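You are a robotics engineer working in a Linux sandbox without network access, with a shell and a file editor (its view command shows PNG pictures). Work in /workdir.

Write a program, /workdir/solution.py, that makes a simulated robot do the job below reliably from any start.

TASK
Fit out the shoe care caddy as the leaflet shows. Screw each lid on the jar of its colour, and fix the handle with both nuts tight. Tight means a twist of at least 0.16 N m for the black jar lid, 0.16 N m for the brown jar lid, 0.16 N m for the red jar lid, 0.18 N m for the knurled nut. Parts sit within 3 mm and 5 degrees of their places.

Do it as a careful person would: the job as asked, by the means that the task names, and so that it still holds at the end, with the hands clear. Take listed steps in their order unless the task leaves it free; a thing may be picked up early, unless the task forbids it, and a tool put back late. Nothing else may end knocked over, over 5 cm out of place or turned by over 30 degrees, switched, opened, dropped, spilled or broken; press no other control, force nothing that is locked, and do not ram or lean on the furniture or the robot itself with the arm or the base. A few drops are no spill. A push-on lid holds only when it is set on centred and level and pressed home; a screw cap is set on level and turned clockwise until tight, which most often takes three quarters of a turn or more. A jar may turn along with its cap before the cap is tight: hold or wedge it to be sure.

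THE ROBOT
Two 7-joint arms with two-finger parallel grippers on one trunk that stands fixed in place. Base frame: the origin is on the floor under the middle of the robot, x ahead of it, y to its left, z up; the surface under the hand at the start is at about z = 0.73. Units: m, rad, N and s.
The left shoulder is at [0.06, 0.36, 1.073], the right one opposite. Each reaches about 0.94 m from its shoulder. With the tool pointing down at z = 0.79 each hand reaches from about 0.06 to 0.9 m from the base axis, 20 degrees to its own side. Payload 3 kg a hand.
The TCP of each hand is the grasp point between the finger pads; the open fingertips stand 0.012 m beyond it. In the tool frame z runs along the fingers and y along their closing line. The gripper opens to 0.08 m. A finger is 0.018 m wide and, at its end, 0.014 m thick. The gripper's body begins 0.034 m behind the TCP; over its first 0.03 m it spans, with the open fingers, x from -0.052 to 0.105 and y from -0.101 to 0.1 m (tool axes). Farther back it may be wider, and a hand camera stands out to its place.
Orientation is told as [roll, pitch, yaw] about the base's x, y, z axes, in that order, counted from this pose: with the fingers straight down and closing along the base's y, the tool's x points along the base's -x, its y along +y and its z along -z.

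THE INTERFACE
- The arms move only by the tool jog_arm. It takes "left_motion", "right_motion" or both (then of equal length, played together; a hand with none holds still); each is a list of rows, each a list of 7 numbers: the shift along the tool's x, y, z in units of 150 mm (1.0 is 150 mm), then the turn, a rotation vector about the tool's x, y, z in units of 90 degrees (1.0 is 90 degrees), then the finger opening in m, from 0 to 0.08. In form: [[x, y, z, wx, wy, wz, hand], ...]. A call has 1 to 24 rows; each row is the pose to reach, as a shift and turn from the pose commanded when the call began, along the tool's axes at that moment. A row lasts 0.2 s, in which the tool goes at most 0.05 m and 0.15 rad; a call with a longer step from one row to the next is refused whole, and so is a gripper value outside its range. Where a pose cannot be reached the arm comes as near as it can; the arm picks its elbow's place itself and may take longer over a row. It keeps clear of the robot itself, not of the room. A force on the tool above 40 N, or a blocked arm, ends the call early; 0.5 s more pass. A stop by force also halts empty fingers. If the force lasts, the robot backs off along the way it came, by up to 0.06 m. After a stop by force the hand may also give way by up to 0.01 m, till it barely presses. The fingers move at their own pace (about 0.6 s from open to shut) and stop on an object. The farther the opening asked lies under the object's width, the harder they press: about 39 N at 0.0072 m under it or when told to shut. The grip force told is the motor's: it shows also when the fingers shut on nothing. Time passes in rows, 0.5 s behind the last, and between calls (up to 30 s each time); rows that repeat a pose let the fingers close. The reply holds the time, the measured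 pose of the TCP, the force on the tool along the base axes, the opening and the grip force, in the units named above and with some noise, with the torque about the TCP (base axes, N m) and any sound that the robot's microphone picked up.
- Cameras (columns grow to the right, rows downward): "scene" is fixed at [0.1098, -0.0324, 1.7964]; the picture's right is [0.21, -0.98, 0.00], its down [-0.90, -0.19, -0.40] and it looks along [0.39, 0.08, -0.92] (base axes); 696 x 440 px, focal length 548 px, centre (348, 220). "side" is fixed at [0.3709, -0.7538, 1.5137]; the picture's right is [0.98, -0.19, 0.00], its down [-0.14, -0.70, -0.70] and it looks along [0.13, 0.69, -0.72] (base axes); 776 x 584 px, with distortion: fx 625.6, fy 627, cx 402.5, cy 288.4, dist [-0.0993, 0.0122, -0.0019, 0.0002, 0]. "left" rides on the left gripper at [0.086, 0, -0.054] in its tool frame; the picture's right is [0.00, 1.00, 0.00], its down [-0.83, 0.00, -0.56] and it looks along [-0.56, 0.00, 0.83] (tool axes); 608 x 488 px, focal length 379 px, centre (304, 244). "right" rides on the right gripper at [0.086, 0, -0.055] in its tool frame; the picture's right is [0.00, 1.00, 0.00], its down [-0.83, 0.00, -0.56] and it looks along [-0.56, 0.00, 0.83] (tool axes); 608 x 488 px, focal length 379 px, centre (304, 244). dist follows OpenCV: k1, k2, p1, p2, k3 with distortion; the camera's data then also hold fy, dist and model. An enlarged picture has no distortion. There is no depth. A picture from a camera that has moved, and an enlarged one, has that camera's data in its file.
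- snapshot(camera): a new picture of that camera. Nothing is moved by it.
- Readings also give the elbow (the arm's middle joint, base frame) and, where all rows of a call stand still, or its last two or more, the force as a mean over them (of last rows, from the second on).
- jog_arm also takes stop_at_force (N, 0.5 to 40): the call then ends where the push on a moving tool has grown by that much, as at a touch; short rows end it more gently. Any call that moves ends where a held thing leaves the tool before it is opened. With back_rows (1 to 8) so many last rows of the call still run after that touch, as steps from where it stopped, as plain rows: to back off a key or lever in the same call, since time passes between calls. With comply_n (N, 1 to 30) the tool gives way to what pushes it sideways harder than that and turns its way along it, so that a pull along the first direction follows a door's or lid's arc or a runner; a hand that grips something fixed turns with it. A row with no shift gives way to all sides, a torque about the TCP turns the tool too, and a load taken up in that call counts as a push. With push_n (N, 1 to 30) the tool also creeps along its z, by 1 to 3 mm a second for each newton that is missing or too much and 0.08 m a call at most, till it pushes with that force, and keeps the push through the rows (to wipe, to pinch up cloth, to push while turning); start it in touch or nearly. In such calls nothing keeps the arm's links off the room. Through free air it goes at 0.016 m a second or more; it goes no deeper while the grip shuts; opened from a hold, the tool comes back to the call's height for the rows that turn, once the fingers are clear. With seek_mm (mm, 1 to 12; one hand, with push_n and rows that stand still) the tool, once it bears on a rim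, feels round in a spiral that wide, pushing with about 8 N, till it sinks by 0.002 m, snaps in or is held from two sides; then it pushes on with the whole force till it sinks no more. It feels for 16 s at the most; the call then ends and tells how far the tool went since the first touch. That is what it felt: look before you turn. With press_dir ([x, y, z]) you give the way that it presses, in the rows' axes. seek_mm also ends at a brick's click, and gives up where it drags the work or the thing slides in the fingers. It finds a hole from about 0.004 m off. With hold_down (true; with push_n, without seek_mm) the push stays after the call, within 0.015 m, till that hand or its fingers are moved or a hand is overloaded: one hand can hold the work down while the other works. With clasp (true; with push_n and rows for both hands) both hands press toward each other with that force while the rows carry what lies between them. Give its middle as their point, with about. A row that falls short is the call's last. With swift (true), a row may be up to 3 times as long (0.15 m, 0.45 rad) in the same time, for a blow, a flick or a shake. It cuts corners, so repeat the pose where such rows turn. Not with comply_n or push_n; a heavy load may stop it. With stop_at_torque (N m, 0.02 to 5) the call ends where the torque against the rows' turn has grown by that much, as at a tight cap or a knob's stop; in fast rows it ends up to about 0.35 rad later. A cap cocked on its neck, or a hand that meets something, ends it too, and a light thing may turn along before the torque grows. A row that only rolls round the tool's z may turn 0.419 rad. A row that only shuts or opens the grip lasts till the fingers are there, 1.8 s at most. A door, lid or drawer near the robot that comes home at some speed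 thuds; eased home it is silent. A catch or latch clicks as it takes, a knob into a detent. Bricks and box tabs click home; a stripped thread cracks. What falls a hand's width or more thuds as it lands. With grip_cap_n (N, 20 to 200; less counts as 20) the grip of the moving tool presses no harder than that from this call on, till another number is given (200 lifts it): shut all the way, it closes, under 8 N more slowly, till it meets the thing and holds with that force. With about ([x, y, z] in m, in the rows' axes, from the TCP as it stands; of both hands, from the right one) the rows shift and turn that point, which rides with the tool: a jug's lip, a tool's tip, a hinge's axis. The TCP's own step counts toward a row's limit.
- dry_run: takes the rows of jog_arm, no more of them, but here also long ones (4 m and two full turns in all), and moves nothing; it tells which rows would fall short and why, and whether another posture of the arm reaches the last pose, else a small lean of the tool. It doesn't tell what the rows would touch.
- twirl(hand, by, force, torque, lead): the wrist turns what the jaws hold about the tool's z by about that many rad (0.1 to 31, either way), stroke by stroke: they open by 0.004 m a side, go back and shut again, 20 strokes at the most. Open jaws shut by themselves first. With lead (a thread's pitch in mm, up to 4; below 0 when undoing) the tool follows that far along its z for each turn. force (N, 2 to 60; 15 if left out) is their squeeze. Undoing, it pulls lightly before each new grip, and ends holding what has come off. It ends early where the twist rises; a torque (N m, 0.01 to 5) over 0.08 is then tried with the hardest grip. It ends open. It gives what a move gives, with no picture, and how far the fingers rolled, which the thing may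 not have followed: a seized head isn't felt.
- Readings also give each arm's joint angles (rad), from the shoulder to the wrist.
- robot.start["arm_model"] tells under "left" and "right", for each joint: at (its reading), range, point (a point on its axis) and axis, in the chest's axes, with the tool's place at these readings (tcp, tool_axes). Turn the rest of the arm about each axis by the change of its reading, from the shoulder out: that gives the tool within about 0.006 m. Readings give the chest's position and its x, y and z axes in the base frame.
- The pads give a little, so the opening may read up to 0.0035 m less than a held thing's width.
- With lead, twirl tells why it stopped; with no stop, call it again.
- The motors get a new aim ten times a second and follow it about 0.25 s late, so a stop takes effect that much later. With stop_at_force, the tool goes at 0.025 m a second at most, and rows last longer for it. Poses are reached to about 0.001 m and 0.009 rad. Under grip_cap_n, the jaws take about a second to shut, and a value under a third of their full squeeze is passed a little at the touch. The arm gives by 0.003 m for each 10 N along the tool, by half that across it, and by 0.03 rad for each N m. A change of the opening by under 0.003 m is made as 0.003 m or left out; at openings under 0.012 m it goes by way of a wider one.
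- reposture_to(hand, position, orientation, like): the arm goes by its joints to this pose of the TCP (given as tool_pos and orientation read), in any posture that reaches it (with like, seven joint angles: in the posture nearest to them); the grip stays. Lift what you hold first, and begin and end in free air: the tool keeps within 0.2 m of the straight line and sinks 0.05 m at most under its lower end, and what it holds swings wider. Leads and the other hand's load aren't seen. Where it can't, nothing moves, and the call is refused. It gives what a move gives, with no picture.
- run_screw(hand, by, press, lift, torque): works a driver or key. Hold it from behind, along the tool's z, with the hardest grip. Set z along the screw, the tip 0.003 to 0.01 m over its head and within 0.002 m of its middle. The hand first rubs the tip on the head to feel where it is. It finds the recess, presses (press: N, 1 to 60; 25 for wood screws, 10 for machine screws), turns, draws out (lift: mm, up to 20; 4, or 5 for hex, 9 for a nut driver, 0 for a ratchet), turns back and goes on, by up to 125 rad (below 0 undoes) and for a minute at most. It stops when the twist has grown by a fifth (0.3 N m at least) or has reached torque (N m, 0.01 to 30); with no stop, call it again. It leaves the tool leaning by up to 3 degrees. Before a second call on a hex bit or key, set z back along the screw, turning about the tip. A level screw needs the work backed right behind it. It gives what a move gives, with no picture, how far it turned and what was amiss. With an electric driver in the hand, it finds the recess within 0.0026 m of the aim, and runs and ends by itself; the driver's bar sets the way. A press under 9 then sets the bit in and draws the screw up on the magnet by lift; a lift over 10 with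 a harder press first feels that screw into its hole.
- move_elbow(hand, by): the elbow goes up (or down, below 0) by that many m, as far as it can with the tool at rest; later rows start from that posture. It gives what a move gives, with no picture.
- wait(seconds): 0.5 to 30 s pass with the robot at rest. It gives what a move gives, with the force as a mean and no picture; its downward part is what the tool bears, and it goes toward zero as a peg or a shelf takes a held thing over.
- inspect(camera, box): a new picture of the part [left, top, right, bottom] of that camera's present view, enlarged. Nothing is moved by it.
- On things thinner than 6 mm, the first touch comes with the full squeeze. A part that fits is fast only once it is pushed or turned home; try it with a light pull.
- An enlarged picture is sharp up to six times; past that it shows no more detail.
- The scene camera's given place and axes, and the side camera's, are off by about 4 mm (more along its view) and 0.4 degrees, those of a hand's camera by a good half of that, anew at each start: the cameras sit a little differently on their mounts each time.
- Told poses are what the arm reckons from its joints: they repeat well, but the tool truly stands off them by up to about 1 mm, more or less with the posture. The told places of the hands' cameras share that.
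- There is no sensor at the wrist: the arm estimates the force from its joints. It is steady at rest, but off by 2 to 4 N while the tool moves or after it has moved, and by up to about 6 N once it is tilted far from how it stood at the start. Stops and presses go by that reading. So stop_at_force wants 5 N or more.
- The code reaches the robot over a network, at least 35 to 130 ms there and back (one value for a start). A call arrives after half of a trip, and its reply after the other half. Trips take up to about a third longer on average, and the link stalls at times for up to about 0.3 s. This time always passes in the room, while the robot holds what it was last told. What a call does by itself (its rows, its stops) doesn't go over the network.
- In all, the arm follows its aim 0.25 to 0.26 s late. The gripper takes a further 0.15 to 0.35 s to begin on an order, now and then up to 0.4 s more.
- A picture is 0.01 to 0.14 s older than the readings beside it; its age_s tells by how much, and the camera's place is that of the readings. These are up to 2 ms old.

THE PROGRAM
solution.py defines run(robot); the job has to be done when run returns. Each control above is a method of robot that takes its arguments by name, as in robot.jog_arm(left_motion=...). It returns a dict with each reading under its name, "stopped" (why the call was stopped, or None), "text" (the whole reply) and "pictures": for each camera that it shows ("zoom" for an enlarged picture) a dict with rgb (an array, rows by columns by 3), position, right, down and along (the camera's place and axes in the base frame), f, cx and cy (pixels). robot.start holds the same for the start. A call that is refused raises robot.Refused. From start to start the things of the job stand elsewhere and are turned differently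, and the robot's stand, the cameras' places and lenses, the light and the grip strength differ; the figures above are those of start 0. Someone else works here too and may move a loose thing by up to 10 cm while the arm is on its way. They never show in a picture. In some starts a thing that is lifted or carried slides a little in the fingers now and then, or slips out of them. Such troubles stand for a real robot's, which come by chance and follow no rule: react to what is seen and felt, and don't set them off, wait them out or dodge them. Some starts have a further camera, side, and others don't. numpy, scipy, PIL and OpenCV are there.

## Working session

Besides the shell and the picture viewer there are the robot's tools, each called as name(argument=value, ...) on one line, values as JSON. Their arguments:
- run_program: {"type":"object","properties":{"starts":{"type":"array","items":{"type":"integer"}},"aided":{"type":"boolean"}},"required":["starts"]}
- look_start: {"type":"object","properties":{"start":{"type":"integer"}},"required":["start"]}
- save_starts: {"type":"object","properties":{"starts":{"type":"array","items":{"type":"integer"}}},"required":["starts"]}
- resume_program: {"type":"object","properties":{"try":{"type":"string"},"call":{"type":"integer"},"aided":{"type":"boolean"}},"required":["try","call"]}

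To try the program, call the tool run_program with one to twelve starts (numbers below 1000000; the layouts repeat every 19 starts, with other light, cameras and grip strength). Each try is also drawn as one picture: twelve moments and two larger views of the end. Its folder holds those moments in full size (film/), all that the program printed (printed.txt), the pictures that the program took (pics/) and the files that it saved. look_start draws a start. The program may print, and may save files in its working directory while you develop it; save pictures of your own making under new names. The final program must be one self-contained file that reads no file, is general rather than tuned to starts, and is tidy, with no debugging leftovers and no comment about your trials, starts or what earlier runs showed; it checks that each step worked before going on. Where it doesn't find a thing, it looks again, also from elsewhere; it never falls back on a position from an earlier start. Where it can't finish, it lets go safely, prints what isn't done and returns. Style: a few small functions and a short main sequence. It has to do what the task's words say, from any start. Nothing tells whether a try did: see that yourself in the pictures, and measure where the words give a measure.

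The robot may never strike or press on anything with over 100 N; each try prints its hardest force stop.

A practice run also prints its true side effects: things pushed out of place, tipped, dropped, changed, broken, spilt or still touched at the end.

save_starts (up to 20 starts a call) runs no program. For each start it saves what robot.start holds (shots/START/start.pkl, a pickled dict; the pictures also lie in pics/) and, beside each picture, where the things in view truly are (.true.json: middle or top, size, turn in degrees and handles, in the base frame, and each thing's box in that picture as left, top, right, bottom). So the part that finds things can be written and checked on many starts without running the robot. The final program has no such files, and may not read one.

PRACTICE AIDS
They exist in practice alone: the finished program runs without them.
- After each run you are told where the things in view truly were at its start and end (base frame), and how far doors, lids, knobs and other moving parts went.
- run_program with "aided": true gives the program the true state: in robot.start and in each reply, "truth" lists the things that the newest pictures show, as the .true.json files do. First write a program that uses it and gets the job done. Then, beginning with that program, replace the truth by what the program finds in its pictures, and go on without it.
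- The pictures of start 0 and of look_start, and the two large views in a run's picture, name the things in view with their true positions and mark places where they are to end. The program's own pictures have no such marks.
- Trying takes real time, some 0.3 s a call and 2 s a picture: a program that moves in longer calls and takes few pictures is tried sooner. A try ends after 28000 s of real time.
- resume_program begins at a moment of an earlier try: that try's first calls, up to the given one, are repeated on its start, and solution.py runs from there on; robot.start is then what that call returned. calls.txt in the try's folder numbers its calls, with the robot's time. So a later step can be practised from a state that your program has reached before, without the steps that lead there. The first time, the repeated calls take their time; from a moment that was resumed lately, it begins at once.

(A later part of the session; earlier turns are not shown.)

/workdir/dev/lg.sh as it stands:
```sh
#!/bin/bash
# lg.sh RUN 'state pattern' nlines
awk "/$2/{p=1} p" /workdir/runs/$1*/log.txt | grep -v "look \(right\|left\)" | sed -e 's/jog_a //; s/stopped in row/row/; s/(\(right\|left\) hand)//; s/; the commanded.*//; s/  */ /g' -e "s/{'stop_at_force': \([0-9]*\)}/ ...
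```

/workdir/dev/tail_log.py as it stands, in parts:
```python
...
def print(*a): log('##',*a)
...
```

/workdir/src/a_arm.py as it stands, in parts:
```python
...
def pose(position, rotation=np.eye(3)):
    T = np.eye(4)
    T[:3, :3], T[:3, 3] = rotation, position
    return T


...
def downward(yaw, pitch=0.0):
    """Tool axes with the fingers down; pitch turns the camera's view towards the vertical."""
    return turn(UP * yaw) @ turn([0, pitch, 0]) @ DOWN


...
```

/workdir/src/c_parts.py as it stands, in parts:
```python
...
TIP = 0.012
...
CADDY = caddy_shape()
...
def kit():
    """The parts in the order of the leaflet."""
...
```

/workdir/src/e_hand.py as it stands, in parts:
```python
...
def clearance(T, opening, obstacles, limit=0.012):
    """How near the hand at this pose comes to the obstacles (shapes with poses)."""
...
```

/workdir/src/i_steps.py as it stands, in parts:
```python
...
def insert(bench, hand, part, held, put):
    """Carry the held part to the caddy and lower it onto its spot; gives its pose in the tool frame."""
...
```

run_program(starts=[41,42,43,44])

```text
start 41: the program ran to its end; ended at 496 s after 343 calls; force stops 0; side effects: none; picture: runs/028_start41/film.png
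truly, at the start (base frame, m): long divider middle [0.391, -0.109, 0.763], turned -90.0 degrees; short divider middle [0.423, -0.314, 0.763], turned -90.0 degrees; short divider middle [0.423, -0.356, 0.763], turned -90.0 degrees; short divider middle [0.423, -0.398, 0.763], turned -90.0 degrees; black cream jar middle [0.619, 0.297, 0.762], turned -5.0 degrees; black cream dauber middle [0.338, -0.334, 0.789], turned -90.0 degrees; brown cream jar middle [0.466, 0.296, 0.762], turned -117.0 degrees; brown cream dauber middle [0.338, -0.389, 0.789], turned -90.0 degrees; red cream jar middle [0.29, 0.268, 0.762], turned -12.0 degrees; red cream dauber middle [0.338, -0.444, 0.789], turned -90.0 degrees; dauber block middle [0.513, -0.423, 0.763], turned 85.0 degrees; shine sponge middle [0.674, -0.277, 0.754], turned 90.0 degrees; horsehair brush middle [0.689, -0.166, 0.757], turned -42.0 degrees; caddy handle middle [0.314, -0.122, 0.748], turned -88.0 degrees; black jar lid middle [0.631, 0.173, 0.746], turned 179.0 degrees; brown jar lid middle [0.488, 0.136, 0.748], turned -90.0 degrees
truly, at the end (base frame, m): long divider middle [0.522, -0.108, 0.771], turned -90.0 degrees; short divider middle [0.489, -0.178, 0.771], turned -90.0 degrees; short divider middle [0.489, -0.039, 0.771], turned -90.0 degrees; short divider middle [0.489, -0.108, 0.771], turned -90.0 degrees; black cream jar middle [0.49, -0.005, 0.774], turned -54.0 degrees; black cream dauber middle [0.338, -0.334, 0.789], turned -90.0 degrees; brown cream jar middle [0.489, -0.074, 0.774], turned 151.0 degrees; brown cream dauber middle [0.338, -0.389, 0.789], turned -90.0 degrees; red cream jar middle [0.289, 0.268, 0.762], turned -11.0 degrees; red cream dauber middle [0.338, -0.444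, 0.789], turned -90.0 degrees; dauber block middle [0.513, -0.423, 0.763], turned 85.0 degrees; shine sponge middle [0.674, -0.277, 0.754], turned 90.0 degrees; horsehair brush middle [0.689, -0.166, 0.757], turned -43.0 degrees; caddy handle middle [0.314, -0.122, 0.748], turned -88.0 degrees; black jar lid middle [0.631, 0.173, 0.746], turned 179.0 degrees; brown jar lid middle [0.488, 0.136, 0.748], turned -90.0 degrees
516s; long divider: 0.5/0.2 | short divider: 0.6/0.1 | short divider: 0.9/0.3 | short divider: 1.3/0.2 | the black jar sits badly in the fingers | the black jar sits badly in the fingers | black jar: 0.7/0.0 | brown jar: 0.7/0.0 | it found no way there; nothing moved | it found no way there; nothing moved | it found no way there; nothing moved | it found no way there; nothing moved | it found no way there; nothing moved | it found no way there; nothing moved | it found no way there; nothing moved | SKIP red jar the red jar could not be fitted | Stopping: needed. Not done: red jar, black lid, brown lid, red lid, sponge, brush, dauber

start 42: the program ran to its end; ended at 1878 s after 1166 calls; force stops 0; side effects: none; picture: runs/028_start42/film.png
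truly, at the start (base frame, m): long divider middle [0.441, 0.091, 0.763], turned -90.0 degrees; short divider middle [0.473, -0.114, 0.763], turned -90.0 degrees; short divider middle [0.473, -0.156, 0.763], turned -90.0 degrees; short divider middle [0.473, -0.198, 0.763], turned -90.0 degrees; black cream jar middle [0.697, 0.46, 0.76], turned 4.0 degrees; black cream dauber middle [0.388, -0.134, 0.789], turned -90.0 degrees; brown cream jar middle [0.525, 0.469, 0.766], turned -107.0 degrees; brown cream dauber middle [0.388, -0.189, 0.789], turned -90.0 degrees; red cream jar middle [0.358, 0.403, 0.766], turned -88.0 degrees; red cream dauber middle [0.388, -0.244, 0.789], turned -90.0 degrees; dauber block middle [0.558, -0.154, 0.763], turned -90.0 degrees; shine sponge middle [0.715, 0.049, 0.754], turned 52.0 degrees; horsehair brush middle [0.692, -0.261, 0.761], turned 15.0 degrees; caddy handle middle [0.385, 0.091, 0.748], turned -90.0 degrees; black jar lid middle [0.651, 0.324, 0.748], turned -172.0 degrees; brown jar lid middle [0.542, 0.294, 0.748], turned -13.0 degrees
truly, at the end (base frame, m): long divider middle [0.568, 0.099, 0.771], turned -92.0 degrees; short divider middle [0.537, 0.168, 0.771], turned -92.0 degrees; short divider middle [0.535, 0.099, 0.771], turned -92.0 degrees; short divider middle [0.533, 0.031, 0.771], turned -92.0 degrees; black cream jar middle [0.538, 0.201, 0.774], turned 18.0 degrees; black cream dauber middle [0.606, 0.216, 0.809], turned -43.0 degrees; brown cream jar middle [0.534, 0.133, 0.774], turned 112.0 degrees; brown cream dauber middle [0.604, 0.183, 0.809], turned -50.0 degrees; red cream jar middle [0.535, 0.063, 0.774], turned 36.0 degrees; red cream dauber middle [0.603, 0.15, 0.809], turned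 -65.0 degrees; dauber block middle [0.604, 0.184, 0.771], turned -92.0 degrees; shine sponge middle [0.532, -0.005, 0.773], turned 87.0 degrees; horsehair brush middle [0.695, -0.261, 0.761], turned 15.0 degrees; caddy handle middle [0.567, 0.099, 0.866], turned -92.0 degrees; black jar lid middle [0.538, 0.201, 0.795], turned 76.0 degrees; brown jar lid middle [0.534, 0.133, 0.795], turned 74.0 degrees
1712s; long divider: 0.4/0.2 | short divider: 1.6/0.3 | short divider: 1.7/0.3 | short divider: 1.5/0.7 | black jar: 0.7/0.0 | brown jar: 0.7/0.0 | red jar: 1.0/0.0 | black lid: 1.4/0.0 | brown lid: 1.9/0.0 | nudge [-0.1  3.8 -0.2] [ 0.  0. -0.] | nudge [-0.6  2.2  0.1] [ 0.  0. -0.] | nudge [-0.7  2.3  0.2] [ 0.  0. -0.] | red lid: 2.2/0.0 | nudge [-0.3  4.   0.1] [ 0.1 -0.  -0.5] | sponge: 1.3/0.2 | the right hand cannot reach [ 0.742 -0.252  0.97 ] | the right hand cannot reach [ 0.742 -0.252  0.97 ] | the right hand cannot reach [ 0.742 -0.252  0.97 ] | the right hand cannot reach [ 0.742 -0.252  0.97 ] | the right hand cannot reach [ 0.742 -0.252  0.97 ] | the right hand cannot reach [ 0.742 -0.252  0.97 ] | the right hand cannot reach [ 0.742 -0.252  0.97 ] | SKIP brush the brush could not be fitted | dauber block: 0.9/0.6 | black dauber: 1.5/0.0 | brown dauber: 1.1/0.0 | red dauber: 1.1/0.1 | handle: 0.7/0.1 | nut: 0.7/0.0 | nut: 0.5/0.0

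start 43: the program ran to its end; ended at 5356 s after 4085 calls; force stops 2, the hardest at 40 N; side effects: none; picture: runs/028_start43/film.png
truly, at the start (base frame, m): long divider middle [0.391, 0.041, 0.763], turned -90.0 degrees; short divider middle [0.423, -0.164, 0.763], turned -90.0 degrees; short divider middle [0.423, -0.206, 0.763], turned -90.0 degrees; short divider middle [0.423, -0.248, 0.763], turned -90.0 degrees; black cream jar middle [0.64, 0.364, 0.761], turned 17.0 degrees; black cream dauber middle [0.338, -0.184, 0.789], turned -90.0 degrees; brown cream jar middle [0.53, 0.4, 0.766], turned -108.0 degrees; brown cream dauber middle [0.338, -0.239, 0.789], turned -90.0 degrees; red cream jar middle [0.398, 0.386, 0.766], turned -90.0 degrees; red cream dauber middle [0.338, -0.294, 0.789], turned -90.0 degrees; dauber block middle [0.616, -0.314, 0.763], turned 173.0 degrees; shine sponge middle [0.64, -0.228, 0.762], turned 136.0 degrees; horsehair brush middle [0.445, -0.321, 0.763], turned 172.0 degrees; caddy handle middle [0.335, 0.041, 0.748], turned -90.0 degrees; black jar lid middle [0.614, 0.27, 0.748], turned -169.0 degrees; brown jar lid middle [0.488, 0.286, 0.748], turned -90.0 degrees
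truly, at the end (base frame, m): long divider middle [0.522, 0.039, 0.771], turned -91.0 degrees; short divider middle [0.49, 0.108, 0.771], turned -90.0 degrees; short divider middle [0.489, 0.039, 0.771], turned -90.0 degrees; short divider middle [0.488, -0.03, 0.771], turned -91.0 degrees; black cream jar middle [0.488, 0.142, 0.774], turned -169.0 degrees; black cream dauber middle [0.557, 0.156, 0.809], turned -61.0 degrees; brown cream jar middle [0.489, 0.073, 0.774], turned 147.0 degrees; brown cream dauber middle [0.557, 0.123, 0.809], turned -55.0 degrees; red cream jar middle [0.488, 0.002, 0.774], turned 25.0 degrees; red cream dauber middle [0.556, 0.09, 0.809], turned -53.0 degrees; dauber block middle [0.557, 0.123, 0.771], turned -91.0 degrees; shine sponge middle [0.488, -0.067, 0.773], turned 178.0 degrees; horsehair brush middle [0.554, -0.015, 0.771], turned -91.0 degrees; caddy handle middle [0.52, 0.038, 0.866], turned -91.0 degrees; black jar lid middle [0.488, 0.142, 0.795], turned -135.0 degrees; brown jar lid middle [0.489, 0.073, 0.795], turned 37.0 degrees
4832s; long divider: 0.6/0.2 | short divider: 1.3/0.1 | short divider: 1.7/0.5 | short divider: 1.5/0.2 | black jar: 0.7/0.0 | the brown jar did not get there: None | brown jar: 0.9/0.0 | the red jar did not get there: stopped in row 5 (left hand): the held thing left the tool; | red jar: 0.4/0.0 | the black lid does not run down | nudge [3.3 1.4 0.1] [ 0.  0. -0.] | nudge [2.4 0.5 0.2] [ 0. -0.  0.] | nudge [2.6 0.4 0.2] [ 0. -0.  0.] | black lid: 2.5/0.0 | brown lid: 0.9/0.0 | nudge [ 1.4  1.8 -0.3] [-0.  0.  0.] | nudge [ 1.2  1.6 -0. ] [ 0.  0. -0.] | nudge [ 1.3  1.9 -0.2] [-0.  0.  0.] | red lid: 2.0/0.0 | sponge: 1.9/0.6 | brush: 0.4/0.2 | dauber block: 0.9/0.3 | black dauber: 0.5/0.0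 | the brown dauber is not where it should be | brown dauber: 1.0/0.0 | red dauber: 1.0/0.0 | handle: 1.0/0.1 | nut: 0.7/0.0 | nut: 0.6/0.0

start 44: the program ran to its end; ended at 1965 s after 1235 calls; force stops 2, the hardest at 40 N; side effects: none; picture: runs/028_start44/film.png
truly, at the start (base frame, m): long divider middle [0.441, 0.041, 0.763], turned -90.0 degrees; short divider middle [0.473, -0.164, 0.763], turned -90.0 degrees; short divider middle [0.473, -0.206, 0.763], turned -90.0 degrees; short divider middle [0.473, -0.248, 0.763], turned -90.0 degrees; black cream jar middle [0.64, 0.371, 0.766], turned 178.0 degrees; black cream dauber middle [0.388, -0.184, 0.789], turned -90.0 degrees; brown cream jar middle [0.549, 0.429, 0.766], turned 11.0 degrees; brown cream dauber middle [0.388, -0.239, 0.789], turned -90.0 degrees; red cream jar middle [0.462, 0.371, 0.766], turned 77.0 degrees; red cream dauber middle [0.388, -0.294, 0.789], turned -90.0 degrees; dauber block middle [0.624, -0.219, 0.763], turned 153.0 degrees; shine sponge middle [0.712, 0.059, 0.754], turned -148.0 degrees; horsehair brush middle [0.573, -0.311, 0.763], turned 0.0 degrees; caddy handle middle [0.385, 0.041, 0.748], turned -90.0 degrees; black jar lid middle [0.689, 0.216, 0.744], turned -103.0 degrees; brown jar lid middle [0.53, 0.278, 0.748], turned -122.0 degrees
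truly, at the end (base frame, m): long divider middle [0.567, 0.053, 0.771], turned -90.0 degrees; short divider middle [0.535, 0.122, 0.771], turned -90.0 degrees; short divider middle [0.535, 0.053, 0.771], turned -90.0 degrees; short divider middle [0.473, -0.248, 0.763], turned -90.0 degrees; black cream jar middle [0.536, 0.155, 0.774], turned -57.0 degrees; black cream dauber middle [0.6, 0.173, 0.809], turned -59.0 degrees; brown cream jar middle [0.536, 0.092, 0.774], turned -67.0 degrees; brown cream dauber middle [0.599, 0.141, 0.809], turned -60.0 degrees; red cream jar middle [0.534, 0.015, 0.774], turned 161.0 degrees; red cream dauber middle [0.599, 0.107, 0.809], turned -45.0 degrees; dauber block middle [0.6, 0.141, 0.771], turned -90.0 degrees; shine sponge middle [0.534, -0.051, 0.773], turned 90.0 degrees; horsehair brush middle [0.599, 0.002, 0.771], turned 90.0 degrees; caddy handle middle [0.565, 0.053, 0.866], turned -91.0 degrees; black jar lid middle [0.536, 0.155, 0.795], turned -176.0 degrees; brown jar lid middle [0.536, 0.092, 0.795], turned 10.0 degrees
1830s; long divider: 0.5/0.0 | short divider: 1.5/0.1 | short divider: 1.3/0.2 | SKIP short divider no hand can take the short divider as it lies | black jar: 1.1/0.0 | brown jar: 0.5/0.0 | red jar: 1.0/0.0 | nudge [ 0.7  3.1 -0.1] [-0. -0.  0.] | black lid: 1.1/0.0 | nudge [-3.1  0.5  0.4] [-0. -0.  0.] | brown lid: 1.4/0.0 | nudge [ 0.6  3.4 -0.4] [ 0.  0. -0.] | nudge [0.2 3.8 0.2] [ 0.  0. -0.] | nudge [0.2 3.9 0.2] [ 0.  0. -0.] | red lid: 3.7/0.0 | sponge: 0.6/0.2 | brush: 1.7/0.6 | dauber block: 1.1/0.4 | black dauber: 0.2/0.0 | brown dauber: 1.8/0.0 | nudge [ 0.8 -2.5 -0. ] [-0. -0.  0.] | nudge [-0.1 -2.1 -0.8] [ 0. -0.  0.] | nudge [ 0.2 -2.2  0. ] [ 0. -0.  0.] | red dauber: 2.2/0.0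 | handle: 0.6/0.2 | nut: 1.0/0.0 | nut: 1.1/0.0
```

```bash
cd /workdir; for s in 41 42 43 44; do echo == $s; grep "STATE" runs/028_start$s/log.txt | awk '{printf "%s:%s%s ", $2, substr($3,1,3), substr($4,1,3)}'; echo; done; dev/lg.sh 028_start43 'STATE.*black lid' 75 150 | tail -62
```

```text
== 41
70:londiv 113:shodiv 138:shodiv 163:shodiv 188:blajar 285:brojar 326:redjar 
== 42
70:londiv 95:shodiv 120:shodiv 148:shodiv 173:blajar 201:brojar 226:redjar 251:blalid 566:brolid 761:redlid 900:spo 940:bru 947:daublo 972:bladau 1000:brodau 1025:reddau 1053:han 1078:nut 1120:nut 
== 43
70:londiv 113:shodiv 138:shodiv 163:shodiv 188:blajar 231:brojar 285:redjar 338:blalid 2891:brolid 3586:redlid 3737:spo 3762:bru 3788:daublo 3814:bladau 3851:brodau 3944:reddau 3969:han 3997:nut 4039:nut 
== 44
70:londiv 95:shodiv 123:shodiv 148:shodiv 166:blajar 191:brojar 216:redjar 241:blalid 538:brolid 755:redlid 916:spo 945:bru 973:daublo 999:bladau 1027:brodau 1055:reddau 1119:han 1147:nut 1189:nut 
 #349 l t=499 [489.4 145. 920.2] [ 0. -0. -1.74] F [1 2 2] op=54.2 
 #351 l t=500 [487.8 144.3 835.3] [ 0. -0. -1.74] F [1 0 2] op=54.2 
 fit LID n=1 r=2 share=0.38 [ 0.2 -0.1 -0. -0.2 0. 0. ]
 fit LID n=1 r=6 share=0.65 [ 4. 0.9 -2.7 -9.4 -85.1 -0. ]
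 fit CADDY n=2 r=2 share=0.80 [-0.2 0.4 0.5 -0.2 0.1 0.1]
 #353 l t=502 [487.7 139.3 833. ] [-0. 0.08 -1.74] F [2 1 2] op=54.2 
 #354 l t=503 [486.9 140.2 820. ] [-0.01 0.08 -1.74] F [2 1 4] op=54.2 
 #355 l t=504 [487. 139.8 820. ] [-0.01 0.08 -1.75] F [2 2 5] op=54.2 
 #356 l t=505 [486.8 139.7 820.1] [-0. 0.08 -1.74] F [1 2 5] op=54.2 
 #357 l t=506 [486.7 139.6 819.8] [-0. 0.09 -1.74] F [1 1 1] op=54.2 sf10 row 2 : TOUCH
 #358 l t=507 [487. 139.7 832.9] [-0.01 0.08 -1.74] F [1 0 0] op=54.2 
 fit LID n=1 r=2 share=0.47 [-0.4 0. -0.2 0.2 0.7 0. ]
 fit LID n=1 r=6 share=0.63 [ 0.1 -0.7 5.9 13. 57.2 0.2]
 fit CADDY n=1 r=2 share=0.89 [-0.4 -0.1 -0.4 -0.5 -1.7 0. ]
 #360 l t=508 [487.5 140.1 838.2] [ 0.01 0.03 -1.74] F [ 1 0 -1] op=54.2 
 #361 l t=509 [486.4 140.1 825.9] [ 0.01 0.02 -1.74] F [0 1 1] op=54.2 
 #362 l t=510 [487.4 140.3 825.8] [ 0. 0.03 -1.74] F [0 0 1] op=54.2 
 #363 l t=511 [487.5 140.2 824.7] [ 0. 0.03 -1.74] F [0 0 1] op=54.2 
 #364 l t=512 [486.6 139.4 820.1] [ 0. 0.03 -1.74] F [0 2 2] op=54.2 sf10 row 4 : TOUCH
 #365 l t=514 [486.7 139.3 819.9] [ 0. 0.03 -1.74] F [-2 2 9] op=54.2 
 #366 l t=517 [482.9 142.3 817. ] [ 0.01 0.03 -3. ] F [ 1 -3 3] Tz 0.25 op=54.2 
 #367 l t=517 [483. 142.8 817. ] [ 0.01 0.03 -3. ] F [ 1 -3 1] op=54.2 
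 #368 l t=519 [482.7 143.1 816.8] [ 0.01 0.03 -2.99] F [ 0 -1 0] op=56.2 
 #369 l t=520 [482.7 143.1 816.8] [ 0.01 0.03 -2.99] F [ 0 -1 0] op=66.3 
 #370 l t=522 [488.6 144. 814. ] [-0. -0. -2.99] F [-3 -1 1] op=66.3 
 fit LID n=1 r=4 share=0.79 [-0.3 0.5 -0.7 -0.9 -0.8 -0. ]
 fit LID n=1 r=6 share=0.83 [-0.7 0.5 -0.9 -4.1 1.3 -0. ]
 height 5.8
 #372 l t=523 [488.6 144. 813.2] [-0. -0. -2.99] F [-2 -1 1] op=66.3 
 #373 l t=524 [489.2 144.1 813.2] [-0. -0. -3.] F [-2 0 0] op=54.6 
 #374 l t=525 [490.9 143.8 813.2] [-0.01 -0. -3. ] F [-4 -1 0] op=54.6 
 #375 l t=527 [491.3 143.6 812.9] [-0.01 -0. -3. ] F [-5 1 9] op=54.6 
 #376 l t=528 [491.3 143.6 812.9] [-0.01 -0. -3. ] F [-5 1 9] Tz 0.27 op=54.6 
 #377 l t=528 [491.2 143.7 813.1] [-0. -0. -3.] F [-3 -2 2] op=54.6 
 #378 l t=530 [491.3 143.8 812.9] [-0.01 -0. -3. ] F [-1 0 1] op=56.6 
 #379 l t=531 [491.3 143.8 813. ] [-0.01 -0. -3. ] F [-1 0 1] op=65.5 
 #380 l t=533 [487.9 143.2 812.4] [ 0. -0. -3.] F [0 0 1] op=65.5 
 fit LID n=1 r=4 share=0.82 [ 1. 0.6 -0.3 -0.8 0.3 -0. ]
 fit LID n=1 r=6 share=0.82 [ 1. 0.6 -0.3 -3.8 1.4 -0. ]
 height 5.4
 #382 l t=534 [487.9 143.2 812.4] [ 0. -0. -3.] F [0 0 1] op=65.5 
 #383 l t=536 [487.7 143.3 811.5] [ 0. -0. -3.] F [0 0 1] op=54.6 
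 #384 l t=536 [487.1 144. 811.4] [ 0. 0. -3.] F [1 0 1] op=54.6 
 #385 l t=538 [487.1 143.9 811.3] [ 0. 0. -3.] F [1 2 8] op=54.6 
 #386 l t=539 [487.1 143.8 811.3] [ 0. 0. -3.] F [1 2 8] Tz 0.13 op=54.6 
 #387 l t=540 [487. 143.7 811.4] [ 0. 0. -3.] F [3 1 1] op=54.6 
 #388 l t=541 [486.8 143.6 811.4] [ 0. 0. -3.] F [0 0 1] op=56.6 
 #389 l t=542 [486.9 143.6 811.4] [ 0. 0. -3.] F [0 0 1] op=65.5 
 #390 l t=544 [487.8 144. 812.5] [ 0. -0. -3.] F [0 0 1] op=65.5 
 fit LID n=1 r=4 share=0.84 [-0.4 0.3 0.1 -0.3 0.9 -0. ]
 fit LID n=1 r=6 share=0.85 [-0.5 0.3 0. -3. 3.5 -0. ]
 height 5.3
 #392 l t=545 [487.8 144. 812.5] [ 0. -0. -3.] F [0 0 0] op=65.5 
 #393 l t=547 [487.8 143.9 812.5] [ 0. -0. -3.] F [0 0 1] op=54.6 
 #394 l t=548 [487.8 143.9 812.5] [ 0. -0. -3.] F [0 0 1] op=54.6 
 #395 l t=549 [487.9 143.9 812.4] [ 0. -0. -3.] F [-2 2 8] op=54.6 
 #396 l t=550 [488. 143.8 812.4] [ 0. -0. -3.] F [-2 1 8] Tz 0.06 op=54.6 
 #397 l t=551 [488. 143.8 812.5] [ 0. -0. -3.] F [-1 1 3] op=54.6 
 #398 l t=552 [487.7 144. 811.5] [ 0. -0. -3.] F [0 0 1] op=56.6 
 #399 l t=554 [487.9 143. 811.5] [ 0. -0. -3.] F [0 1 1] op=65.5 
 #400 l t=556 [487.7 144. 812.5] [ 0. 0. -3.] F [0 0 0] op=65.5 
 fit LID n=1 r=4 share=0.83 [ 0.1 0.3 0. -0.6 0.9 0. ]
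```

View /workdir/runs/028_start43/film.png

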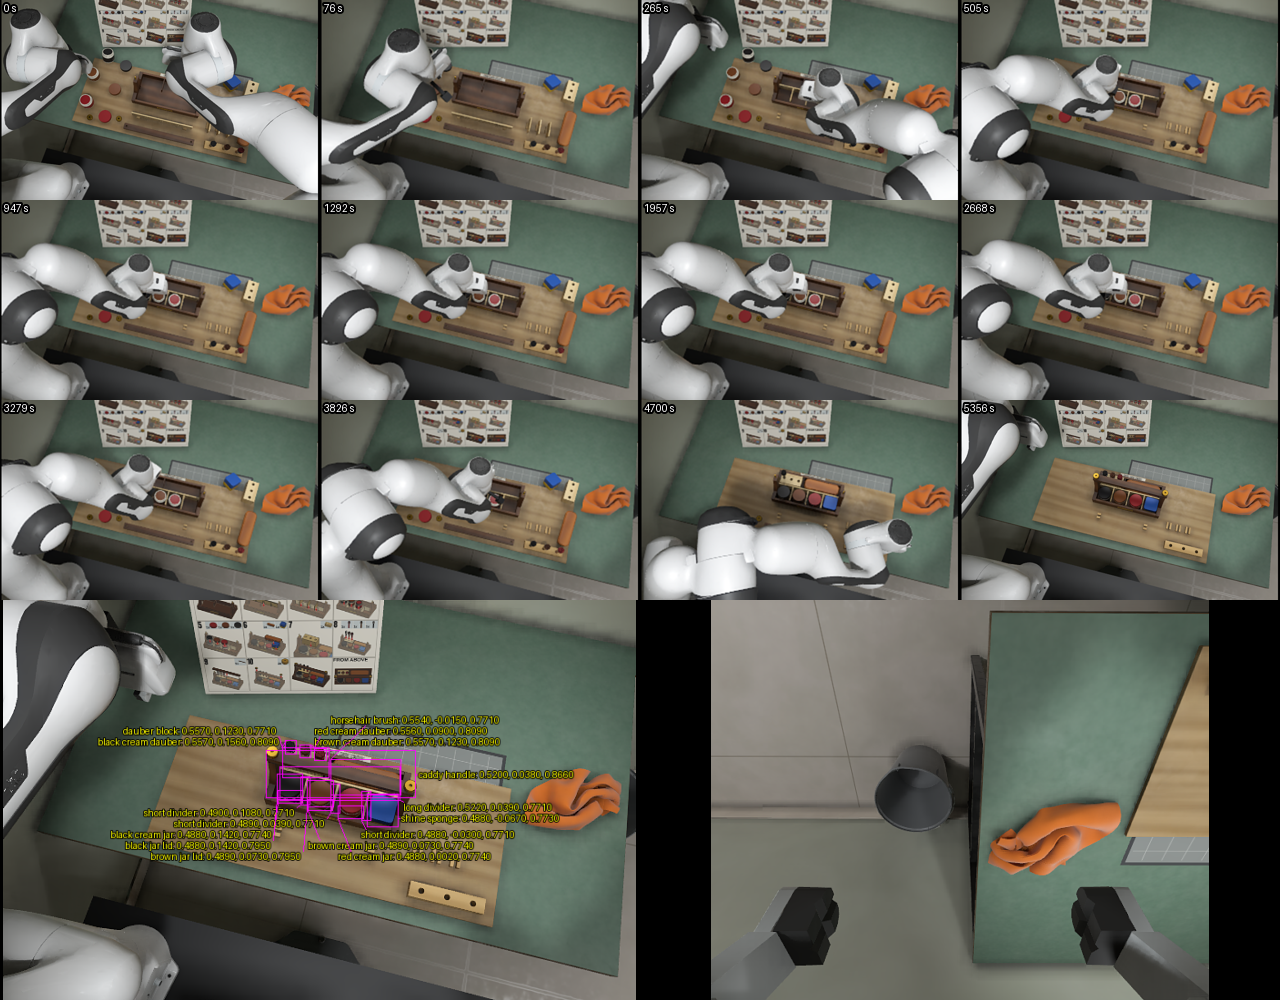

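```bash
cd /workdir; dev/lg.sh 028_start41 'STATE.*black jar' 95 150 | grep -v "^ #.* l t=.*op=\(5[0-9]\|6[0-9]\).* $" | head -70; dev/lg.sh 028_start41 'STATE.*red jar' 14 200
```

```text
STATE 188 black jar
 #189 r t=262 [ 476.8 -175. 969.4] [ 0.01 0. -3.14] F [ 0 -1 0] op=79.5 
 #190 repos r t=266 [ 329.8 -660.2 1120.4] [0. 0. 0.] F [ 1 -1 2] op=79.5 
 #191 r t=267 [ 330. -659.5 1119.4] [-0.01 -0. 0. ] F [ 0 -2 2] op=79.5 
 #192 repos l t=269 [559.3 197.5 969.4] [0. 0. 1.1] F [-1 1 1] op=80.0 
 #193 l t=270 [559.3 197.9 950.2] [0. 0. 1.1] F [-1 1 0] op=80.0 
 #195 repos l t=273 [631.9 231.4 970.2] [ 0. 0.5 -0. ] F [-1 2 -1] op=80.0 
 #196 l t=274 [631.6 231.6 949.9] [0. 0.5 0. ] F [0 2 0] op=80.0 
 #198 repos l t=276 [538. 231.4 970.4] [ 0. -0. -0.] F [0 0 0] op=80.0 
 #199 l t=277 [539.1 231.9 950. ] [-0. 0.01 0.01] F [0 1 1] op=80.0 
 #201 repos l t=279 [563.1 267.8 970.3] [-0. 0. -1.2] F [-1 -1 0] op=80.0 
 #202 l t=280 [562.2 266.5 949.1] [-0. 0. -1.2] F [-1 1 1] op=80.0 
 #204 repos l t=282 [591.4 245. 970.2] [ 0. 0.1 -2.4] F [0 1 0] op=80.0 
 #205 l t=283 [591.5 245. 949. ] [ 0. 0.1 -2.4] F [0 1 0] op=80.0 
 fit JAR n=5 r=5 share=0.22 [-3.5 1.4 0.7 18.6 74.2 -1.6]
 locate black jar ways=1 0.71 [102. 406. 21.] [-0. 0.34 0.94] 2s
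== black jar left direct=True cost=2.3 hold=0.40 take [ 101. 416. 49. -319. 159. -241.] put [ -28. 104. 66. 132. 168. -1301.] 2s
 fit JAR n=2 r=6 share=0.78 [ -0.7 0.2 -0. 1.3 -0. -40. ]
 fit JAR n=2 r=6 share=0.82 [ 0.5 1. -0.6 26.2 -20.3 -28.1]
 #215 l t=299 [618.3 306.4 787.9] [-0.34 0.12 -0.31] F [-1 2 0] op=47.8 
 fit JAR n=1 r=2 share=0.81 [-0.1 -0. 0.3 -4. -2.5 -0.9]
 fit JAR n=1 r=6 share=0.68 [ 1. 0.3 2. -14.1 33.7 -0.6]
 #217 l t=303 [488.7 -3.8 954.8] [ 0. 0.2 -1.3] F [ 0 1 -1] op=47.8 
 #219 l t=305 [489.8 -3.9 851.3] [ 0. 0.21 -1.31] F [ 0 1 -1] op=47.8 
 fit JAR n=1 r=2 share=0.82 [ 0. 0. -0. -3.1 -1.4 -0.8]
 fit JAR n=1 r=6 share=0.84 [ 0. 0.3 -0. -10.3 -1.8 -3.6]
 fit CADDY n=2 r=2 share=0.79 [-1.7 -0.2 0.6 0.4 1.3 -2.7]
 #221 l t=310 [ 392.7 -108.3 856.9] [-0. 0.2 -1.32] F [-1 2 -1] op=47.8 
 #223 l t=311 [ 392.7 -108.4 833.8] [-0.01 0.21 -1.31] F [ 0 1 -1] op=47.8 
 fit JAR n=2 r=2 share=0.81 [-0.2 0. 0.1 -4.1 -3. -1. ]
 fit JAR n=2 r=6 share=0.81 [-0.2 0.2 0.1 -8.3 -3.5 -5. ]
 #225 l t=314 [ 392.6 -109.2 793.7] [-0.01 0.21 -1.31] F [0 2 2] op=47.8 sf10 row 10 : TOUCH
 #226 l t=315 [ 392.6 -109.2 793.6] [-0.01 0.21 -1.31] F [0 2 1] op=49.8 
 fit JAR n=2 r=6 share=0.85 [-0. -0.3 -0.1 -0.8 0.2 13.3]
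 fit JAR n=2 r=6 share=0.87 [ -0.2 -0.9 -0.5 -11.1 4.6 -8.4]
## the black jar sits badly in the fingers
== black jar left direct=True cost=2.2 hold=0.00 take [ -125. -1. 53. -1. -0. -1821.] put [ -29. 104. 65. 1. -2. -1570.] 3s
 fit JAR n=2 r=6 share=0.86 [ 0.2 0.1 -0. -0.3 0.1 -17.7]
 fit JAR n=2 r=6 share=0.85 [ -0.3 -0.9 -0.6 -13.5 8.7 -0.3]
 #242 l t=334 [ 392.7 -108.9 791.9] [-0. 0. -1.84] F [-1 1 0] op=48.0 
 fit JAR n=1 r=2 share=0.92 [-0.5 -0.1 0.1 0.2 -0.5 0. ]
 fit JAR n=1 r=6 share=0.92 [-0.5 -0.2 0.1 0.3 -0.7 0.5]
 #244 l t=338 [488.3 -2.8 953.3] [ 0. -0. -1.58] F [-1 0 0] op=48.0 
 #246 l t=340 [488.6 -2.9 849.9] [-0. 0. -1.57] F [-1 1 -1] op=48.0 
 fit JAR n=1 r=2 share=0.87 [0. 0. 0. 0.8 0.2 0. ]
 fit JAR n=1 r=6 share=0.86 [ 0. -0. 0. 2.4 0.2 0.3]
 fit CADDY n=2 r=2 share=0.82 [ 0.1 -0.1 -0. -1.1 1. -0.5]
 #248 l t=345 [ 393.2 -109. 854.5] [-0. 0. -1.84] F [ 0 1 -1] op=48.0 
 #250 l t=346 [ 393.5 -108. 832.8] [ 0. 0. -1.84] F [-1 2 -1] op=48.0 
 fit JAR n=2 r=2 share=0.89 [-0.2 0.1 0.1 -0.7 -0.7 0.2]
 fit JAR n=2 r=6 share=0.89 [-0.2 0.1 0.1 -1.1 -0.7 3.5]
 #252 l t=349 [ 393.4 -108.8 792.1] [ 0. 0. -1.84] F [-2 3 5] op=48.0 sf10 
 fit JAR n=2 r=6 share=0.86 [ 0.3 0.3 -0. -0.2 0.3 32.6]
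 fit JAR n=2 r=6 share=0.87 [ -0.1 -0.4 -0. -14.4 7.9 45.7]
## the black jar sits badly in the fingers
== black jar left direct=True cost=2.2 hold=0.00 take [ -125. -1. 53. -0. 0. -1806.] put [ -29. 104. 65. -1. -2. -1571.] 3s
 fit JAR n=2 r=6 share=0.85 [-0.2 -0.3 0.1 -0.3 0.2 21.1]
 fit JAR n=2 r=6 share=0.85 [ -0.5 -0.7 -0. -6.7 5.6 -56.2]
 #269 l t=368 [ 393.2 -109.3 792.2] [ 0. -0. -1.78] F [-1 0 0] op=47.8 
 fit JAR n=1 r=2 share=0.91 [-0.1 -0.2 -0.1 -0.7 -0.8 0. ]
 fit JAR n=1 r=6 share=0.91 [-0.1 -0.1 -0.1 -1.4 -1. 0.5]
 #271 l t=372 [489.4 -4. 953.1] [ 0. -0. -1.57] F [0 1 0] op=47.8 
 #273 l t=374 [488.7 -3.4 850.7] [ 0. 0. -1.57] F [-1 0 -1] op=47.8 
 fit JAR n=1 r=2 share=0.87 [ 0.1 -0. -0. 1.1 0.4 0. ]
 fit JAR n=1 r=6 share=0.88 [ 0.1 -0.1 -0. 2.7 0.4 0.8]
 fit CADDY n=2 r=2 share=0.81 [-0.1 -0.2 -0.2 -0.5 0.3 0.2]
STATE 326 red jar
== red jar right direct=True cost=2.3 hold=0.00 take [-239. 376. 48. -101. -379. 483.] put [ -29. -34. 65. 1. 1. -785.] 6s
 #327 l t=450 [489. -75.4 969.9] [ 0. 0.01 -1.05] F [ 0 1 -1] op=79.8 
 #328 repos l t=452 [ 419.8 340.3 1249.7] [-0. -0. -0.] F [0 1 0] op=79.8 
 #329 l t=453 [ 420.1 340.1 1249.6] [ 0. -0. -0.] F [0 1 0] op=79.8 
 #330 r t=454 [ 329.9 -659.5 1119.7] [-0.01 -0. 0. ] F [ 0 -2 2] op=62.5 
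 REFUSED reposture_to it found no way there; nothing moved
## it found no way there; nothing moved
== red jar right direct=True cost=2.3 hold=0.00 take [-239. 376. 48. -101. -379. 483.] put [ -29. -34. 65. 1. 1. -785.] 6s
 #332 r t=461 [ 329.9 -659.5 1119.7] [-0.01 -0. 0. ] F [ 0 -2 2] op=62.5 
 REFUSED reposture_to it found no way there; nothing moved
## it found no way there; nothing moved
== red jar right direct=True cost=2.3 hold=0.00 take [-239. 376. 48. -101. -379. 483.] put [ -29. -34. 65. 1. 1. -785.] 6s
 #334 r t=468 [ 329.9 -659.5 1119.7] [-0.01 -0. 0. ] F [ 0 -2 2] op=62.5 
```

```bash
cd /workdir; grep -n -B7 -A3 "above 40\|over 40\|40 N\|force limit" runs/028_start4[34]/log.txt | grep -v look | cut -c19-210 | head -70; grep -o "stopped in.*" runs/028_start4*/log.txt | cut -d: -f3- | sed 's/[0-9.]\+/N/g' | cut -c1-80 | sort | uniq -c
```

```text
og.txt-4812-   fit LID n=1 r=4 share=0.81 [ 1.8  2.5  1.  -0.8 -1.4  0. ]
og.txt-4813-   fit LID n=1 r=6 share=0.81 [ 1.7  2.6  1.1 -1.3 -1.7  0. ]
og.txt-4814-   height -0.2
og.txt-4815- #3663 jog_a l t=4436 [492.7   6.7 805.1] [ 0.    0.   -0.59] F [0 1 3] op=65.9  
og.txt-4816- #3664 jog_a l t=4438 [492.8   6.8 805.3] [-0.    0.   -0.59] F [0 1 2] op=54.6  
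og.txt-4817- #3665 jog_a l t=4439 [493.2   4.9 805.4] [ 0.    0.   -0.59] F [0 2 1] op=54.6  
og.txt-4818- #3666 jog_a l t=4440 [493.7   4.7 805.2] [ 0.    0.   -0.59] F [-5  6 17] op=54.6  
og.txt:4819: #3667 jog_a l t=4442 [495.1   1.9 805.3] [-0.   -0.   -0.93] F [-1  1  2] Tz 0.32 op=54.6  stopped in row 5 (left hand): the force on the tool passed its limit at 40 N (the readin
og.txt-4820- #3668 jog_a l t=4443 [495.1   2.1 805.7] [-0.   -0.   -0.93] F [0 1 1] op=54.6  
og.txt-4821- #3669 jog_a l t=4444 [495.1   2.  805.5] [-0.   -0.   -0.93] F [0 1 1] op=56.6  
og.txt-4822- #3670 jog_a l t=4446 [495.1   2.  805.5] [-0.   -0.   -0.93] F [0 1 1] op=65.5  

og.txt-4838-   fit LID n=1 r=4 share=0.86 [-1.  -0.2 -0.2 -0.2 -0.4 -0. ]
og.txt-4839-   fit LID n=1 r=6 share=0.86 [-1.  -0.3 -0.2 -0.8 -1.4 -0. ]
og.txt-4840-   height -0.1
og.txt-4841- #3683 jog_a l t=4460 [491.2   5.4 807.4] [ 0.   -0.01 -0.6 ] F [-1  2  2] op=65.9  
og.txt-4842- #3684 jog_a l t=4462 [491.2   5.4 807.4] [ 0.   -0.01 -0.6 ] F [-1  2  2] op=55.0  
og.txt-4843- #3685 jog_a l t=4463 [492.    6.6 807.3] [ 0.   -0.01 -0.6 ] F [-1  1  2] op=55.0  
og.txt-4844- #3686 jog_a l t=4464 [492.4   6.2 806.8] [ 0.   -0.01 -0.6 ] F [-4  6 17] op=55.0  
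og.txt:4845: #3687 jog_a l t=4469 [494.1   7.3 805.4] [ 0.   -0.   -2.44] F [1 2 2] Tz 0.38 op=55.0  stopped in row 16 (left hand): the force on the tool passed its limit at 40 N (the readings
og.txt-4846- #3688 jog_a l t=4470 [494.    7.3 805.4] [ 0.   -0.   -2.44] F [1 3 2] op=55.0  
og.txt-4847- #3689 jog_a l t=4471 [494.    7.2 805.4] [ 0.   -0.   -2.44] F [1 1 1] op=57.3  
og.txt-4848- #3690 jog_a l t=4473 [493.5   6.8 806.1] [ 0.   -0.   -2.44] F [1 2 1] op=66.3  

og.txt-610-   height -0.4
og.txt-611- #438 jog_a l t=594 [537.4 146.4 805. ] [-0.01  0.   -1.46] F [-1 -3  6] op=65.6  
og.txt-612- #439 jog_a l t=596 [538.  147.  805.2] [-0.01  0.   -1.46] F [ 0 -2  6] op=54.7  
og.txt-613- #440 jog_a l t=597 [538.2 147.  805.3] [-0.01  0.01 -1.46] F [-3 -1  7] op=54.7  
og.txt-614- #441 jog_a l t=599 [538.6 146.8 804.7] [-0.    0.   -1.46] F [-7  0 23] op=54.4  
og.txt-615- #442 jog_a l t=601 [543.3 149.2 804.7] [ 0.    0.   -1.88] F [-2  0  2] Tz -0.01 op=54.4  stopped in row 5 (left hand): the torque grew by the amount asked; the commanded pose is n
og.txt-616- #443 jog_a l t=602 [543.3 149.  804.7] [ 0.    0.   -1.88] F [-1  0  1] op=54.4  
og.txt:617: #444 jog_a l t=603 [543.  148.9 804.6] [ 0.    0.   -1.88] F [0 0 0] op=57.6  stopped in row 2 (left hand): the force on the tool passed its limit at 40 N (the readings are from af
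og.txt-618- #445 jog_a l t=604 [542.9 148.9 804.7] [ 0.    0.   -1.88] F [0 0 0] op=66.6  
og.txt-619- #446 jog_a l t=605 [539.5 145.6 806.1] [ 0.    0.   -1.46] F [ 0 -2  1] op=66.6  

og.txt-631- #455 jog_a l t=616 [539.6 141.8 805.1] [ 0.    0.   -1.94] F [1 1 0] op=65.6  
og.txt-632- #456 jog_a l t=618 [538.6 143.4 804.7] [ 0.   -0.01 -1.47] F [ 2 -6  5] op=65.6  
og.txt-634-   fit LID n=1 r=4 share=0.74 [-0.5  0.4  0.8 -1.8 -0.7 -0. ]
og.txt-635-   fit LID n=1 r=6 share=0.78 [-0.3  0.8  1.1 -2.  -6.  -0. ]
og.txt-636-   height -1.0
og.txt-637- #458 jog_a l t=619 [538.6 143.5 804.7] [ 0.   -0.01 -1.47] F [ 2 -5  5] op=65.6  
og.txt:638: #459 jog_a l t=620 [538.2 144.8 804.9] [ 0.   -0.01 -1.46] F [ 0 -1  0] op=57.9  stopped in row 1 (left hand): the force on the tool passed its limit at 40 N (the readings are from
og.txt-639- #460 jog_a l t=621 [539.5 146.3 804.7] [ 0.   -0.   -1.47] F [-2 -1  0] op=54.7  
og.txt-640- #461 jog_a l t=623 [539.8 146.1 804.6] [ 0.   -0.   -1.47] F [-6  2 17] op=54.7  
og.txt-641- #462 jog_a l t=624 [540.7 144.  804.4] [ 0.01 -0.01 -1.98] F [ 0 -2 15] Tz 0.07 op=54.7  
      4  the force on the tool changed by as much as was asked; the commanded pose now 
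     37  the force on the tool changed by as much as was asked; the commanded pose now l
      1  the force on the tool passed its limit at N N (the readings are from after the
      3  the force on the tool passed its limit at N N (the readings are from after the 
      3  the held thing left the tool; the commanded pose is now the measured one
     13  the torque grew by the amount asked; the commanded pose is now the measured one
```

```bash
cd /workdir; grep -o "stopped in.*" runs/0*/log.txt | cut -d: -f3- | cut -c1-150 | sed 's/[0-9.]\+/N/g' | sort | uniq -c; grep -rh "commanded pose now" runs/*/calls.txt runs/*/printed.txt 2>/dev/null | head -3 | cut -c1-600; sed -n 440,444p runs/028_start44/calls.txt | cut -c1-400
cat > /tmp/t.py <<'EOF'
import sys; sys.path.insert(0,'/workdir/dev')
from lab import *
parts=kit()
for k,name in ((7,'black'),(8,'brown'),(9,'red')):
    lid=parts[k]
    obs=[(CADDY,np.eye(4))]+[(p.shape,p.spot) for p in parts[4:k] if p is not lid.on]
    for op,z in ((0.063,0.055),(0.063,0.059),(0.055,0.055)):
        row=[clearance(pose([*lid.spot[:2,3],z+TIP],downward(np.radians(y))),op,obs,0.009)*1000 for y in range(-180,180,6)]
        print(name,op,z,''.join(str(int(c)) if c>=0 else '#' for c in row))
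print(' '*17+''.join(f'{y:<5d}' for y in range(-180,180,30)))
EOF
python3 /tmp/t.py
```

```text
      1  the force on th jar [N, N] -N lid N rel N long [N, -N] -N
      6  the force on the tool changed by as much as was asked; the commanded pose now 
     33  the force on the tool changed by as much as was asked; the commanded pose now l
     28  the force on the tool changed by as much as was asked; the commanded pose now li
     15  the force on the tool changed by as much as was asked; the commanded pose now lies on the row's line, as far along as the tool got
      1  the force on the tool passed its limit at N N (the readings are from after the
      4  the force on the tool passed its limit at N N (the readings are from after the 
      5  the held thing left the tool; the commanded pose is now the measured one
      2  the held thing left the tool; the commanded pose is now the measured one heard: thud
      1  the torque grew by the amount asked; the comm
      2  the torque grew by the amount asked; the comma
      1  the torque grew by the amount asked; the command
      2  the torque grew by the amount asked; the commande
     25  the torque grew by the amount asked; the commanded pose is now the measured one
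      2  the torque grew jar [N, N] N lid N rel N long [N, -N] -N
440 597.4 s jog_arm
441 598.7 s jog_arm
442 600.8 s jog_arm
443 601.6 s jog_arm
444 602.7 s jog_arm
black 0.063 0.055 ####1350###279994###########################################
black 0.063 0.059 ##001350###2799950##############0##############0############
black 0.055 0.055 ###13550###279994###########################################
brown 0.063 0.055 #####15896#####19999999841#########158999999999999999841####
brown 0.063 0.059 #####25997#####29999999952#########259999999999999999952####
brown 0.055 0.055 ####035996#####199999999530#######03599999999999999999530###
red 0.063 0.055 #####158999999999999999841#########15899999991#####69841####
red 0.063 0.059 #####259999999999999999952#########25999999992#####79952####
red 0.055 0.055 ####03599999999999999999530#######035999999991#####699530###
                 -180 -150 -120 -90  -60  -30  0    30   60   90   120  150  
```

```bash
cd /workdir; grep "locate" runs/028_start44/log.txt | cut -c1-120; dev/lg.sh 028_start44 'STATE 148' 16 150; grep -n -A22 "nudge \[ 0.6  3.4" runs/028_start44/log.txt | grep -v look | cut -c1-150
```

```text
  locate handle ways=1 0.86 [-183.   -1.    7.] [0. 0. 1.] 9s
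  locate long divider ways=1 0.83 [-127.   -0.   22.] [0.01 0.   1.  ] 11s
  locate brush ways=1 0.89 [   6. -353.   23.] [-0.  0.  1.] 1s
  locate dauber block ways=1 0.85 [  57. -261.   22.] [0.   0.01 1.  ] 1s
  locate black dauber ways=1 0.76 [-179. -226.   48.] [ 0.   -0.02  1.  ] 10s
  locate brown dauber ways=1 0.81 [-179. -281.   49.] [ 0.01 -0.02  1.  ] 0s
  locate red dauber ways=1 0.79 [-179. -336.   48.] [ 0.   -0.01  1.  ] 0s
  locate sponge ways=1 0.72 [145.  18.  12.] [-0.01 -0.    1.  ] 1s
  locate short divider ways=1 0.77 [ -95. -206.   22.] [0. 0. 1.] 1s
  locate short divider ways=1 0.77 [ -94. -248.   22.] [-0.   -0.01  1.  ] 3s
  locate short divider ways=1 0.62 [235. 421.  29.] [-0.41 -0.05  0.91] 12s
  locate black jar ways=1 0.80 [ 71. 329.  25.] [-0.01  0.    1.  ] 0s
  locate brown jar ways=1 0.83 [-19. 387.  25.] [-0.01  0.01  1.  ] 0s
  locate red jar ways=1 0.86 [-106.  329.   25.] [-0.01  0.    1.  ] 0s
  locate black lid ways=1 0.84 [121. 174.   3.] [0.26 0.   0.97] 0s
  locate brown lid ways=1 0.88 [-38. 236.   7.] [-0.01  0.01  1.  ] 0s
  locate red lid ways=1 0.88 [-129.  237.    7.] [0.01 0.01 1.  ] 0s
  locate nut ways=1 0.78 [-139.  169.    7.] [-0.01  0.    1.  ] 0s
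  locate nut ways=1 0.83 [-215.  303.    7.] [-0.03  0.01  1.  ] 0s
  locate short divider ways=1 0.50 [233. 422.  25.] [-0.2  -0.04  0.98] 3s
  locate short divider ways=48 0.61 [190. 419.  15.] [ 0.23  0.91 -0.34] 20s
STATE 148 short divider
 #149 r t=212 [532.6 42.4 970. ] [ 0.01 -0. 3.14] F [0 0 0] op=80.0 
 #150 repos r t=215 [ 329.7 -660.3 1120.2] [-0. -0. 0.] F [0 0 1] op=80.0 
 #151 r t=216 [ 329.3 -659.2 1120.2] [0. 0. 0.] F [-1 0 2] op=80.0 
 #152 repos l t=218 [611.1 347.4 969.7] [0. 0. 1.1] F [ 0 -1 1] op=80.0 
 #153 l t=219 [610.4 348.2 949.8] [ 0. -0.01 1.1 ] F [ 0 0 -1] op=80.0 
 #155 repos l t=222 [683.7 382. 970.1] [-0. 0.5 -0. ] F [-1 -2 0] op=80.0 
 #156 l t=223 [682.8 381. 950.3] [0.01 0.5 0. ] F [-2 -1 2] op=80.0 
 #158 repos l t=225 [589.5 381.6 969.9] [ 0. 0. -0.] F [1 0 0] op=80.0 
 #159 l t=226 [591.2 381.4 950.5] [ 0. 0. -0.] F [-1 -1 1] op=80.0 
 #161 repos l t=228 [614.3 417.2 970.3] [ 0. 0. -1.2] F [-1 0 0] op=80.0 
 #162 l t=229 [614.4 417. 949.2] [ 0. 0. -1.2] F [ 0 -1 1] op=80.0 
 #164 repos l t=232 [642.7 394.8 970.4] [-0. 0.1 -2.4] F [0 0 0] op=80.0 
 #165 l t=233 [642.7 394.9 949.4] [ 0. 0.1 -2.4] F [-1 1 0] op=80.0 
 fit SHORT n=5 r=5 share=0.00 [0. 0. 0. 0. 0. 0.]
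 locate short divider ways=1 0.50 [233. 422. 25.] [-0.2 -0.04 0.98] 3s
1201:## nudge [ 0.6  3.4 -0.4] [ 0.  0. -0.]
1202- #881 jog_a l t=1172 [536.4  20.5 969.7] [-0.   -0.   -0.64] F [0 0 0] op=80.0  
1203- #882 repos l t=1174 [ 419.4  340.4 1250.2] [-0.   -0.01 -0.  ] F [-1  0  0] op=80.0  
1204- #883 jog_a l t=1175 [ 420.3  339.4 1250.4] [0.   0.01 0.  ] F [-1  0  1] op=80.0  
1205- #884 repos r t=1178 [536.8  18.5 969.8] [-0.   -0.   -0.52] F [-3 -2  2] op=80.0  
1206- #885 jog_a r t=1179 [537.   18.5 934. ] [ 0.    0.   -0.53] F [ 0 -1  0] op=80.0  
1207- #886 jog_a r t=1181 [537.7  19.5 819.4] [ 0.   -0.   -0.52] F [-1 -2  0] op=80.0  
1208- #887 jog_a r t=1182 [537.4  18.7 813.6] [ 0.   -0.   -0.52] F [-1 -2  2] op=80.0 {'stop_at_force': 6} stopped in row 1 (right hand): the force o
1209- #888 jog_a r t=1183 [537.7  22.4 813.1] [ 0.   -0.   -0.52] F [ 0 -4  6] op=79.7  
1210- #889 jog_a r t=1184 [537.6  22.4 813.4] [ 0.   -0.   -0.52] F [-1 -3  4] op=79.7  
1211- #890 jog_a r t=1185 [537.9  22.5 832.8] [ 0.   -0.   -0.52] F [-1 -2  1] op=80.0  
1212- #891 jog_a r t=1186 [537.5  22.5 883.6] [ 0.   -0.   -0.52] F [ 0 -3  0] op=80.0  
1214- #893 jog_a r t=1188 [537.4  22.2 952.8] [ 0.   -0.   -0.52] F [-2 -2 -1] op=80.0  
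1216-   fit CADDY n=2 r=2 share=0.90 [-0.1 -0.6  0.1 -1.9 -0.7  1.3]
1217-   fit LID n=2 r=6 share=0.90 [ -0.4  -4.3   0.   -0.3  -0.4 -32.1]
1218-   fit LID n=2 r=6 share=0.91 [-0.5 -4.2  0.4 -2.5 -7.1 -3.6]
1219-## nudge [0.2 3.8 0.2] [ 0.  0. -0.]
1220- #895 repos r t=1189 [537.5  17.7 969.7] [ 0.   -0.   -0.52] F [-1 -2  2] op=80.0  
1221- #896 jog_a r t=1190 [537.   17.5 934.5] [ 0.   -0.   -0.52] F [-3 -2  0] op=80.0  
1222- #897 jog_a r t=1191 [536.3  18.2 819. ] [ 0.    0.01 -0.52] F [-2 -3  2] op=80.0  
1223- #898 jog_a r t=1192 [536.7  17.6 813.3] [ 0.    0.   -0.52] F [ 1 -3  2] op=80.0 {'stop_at_force': 6} stopped in row 1 (right hand): the force o
```

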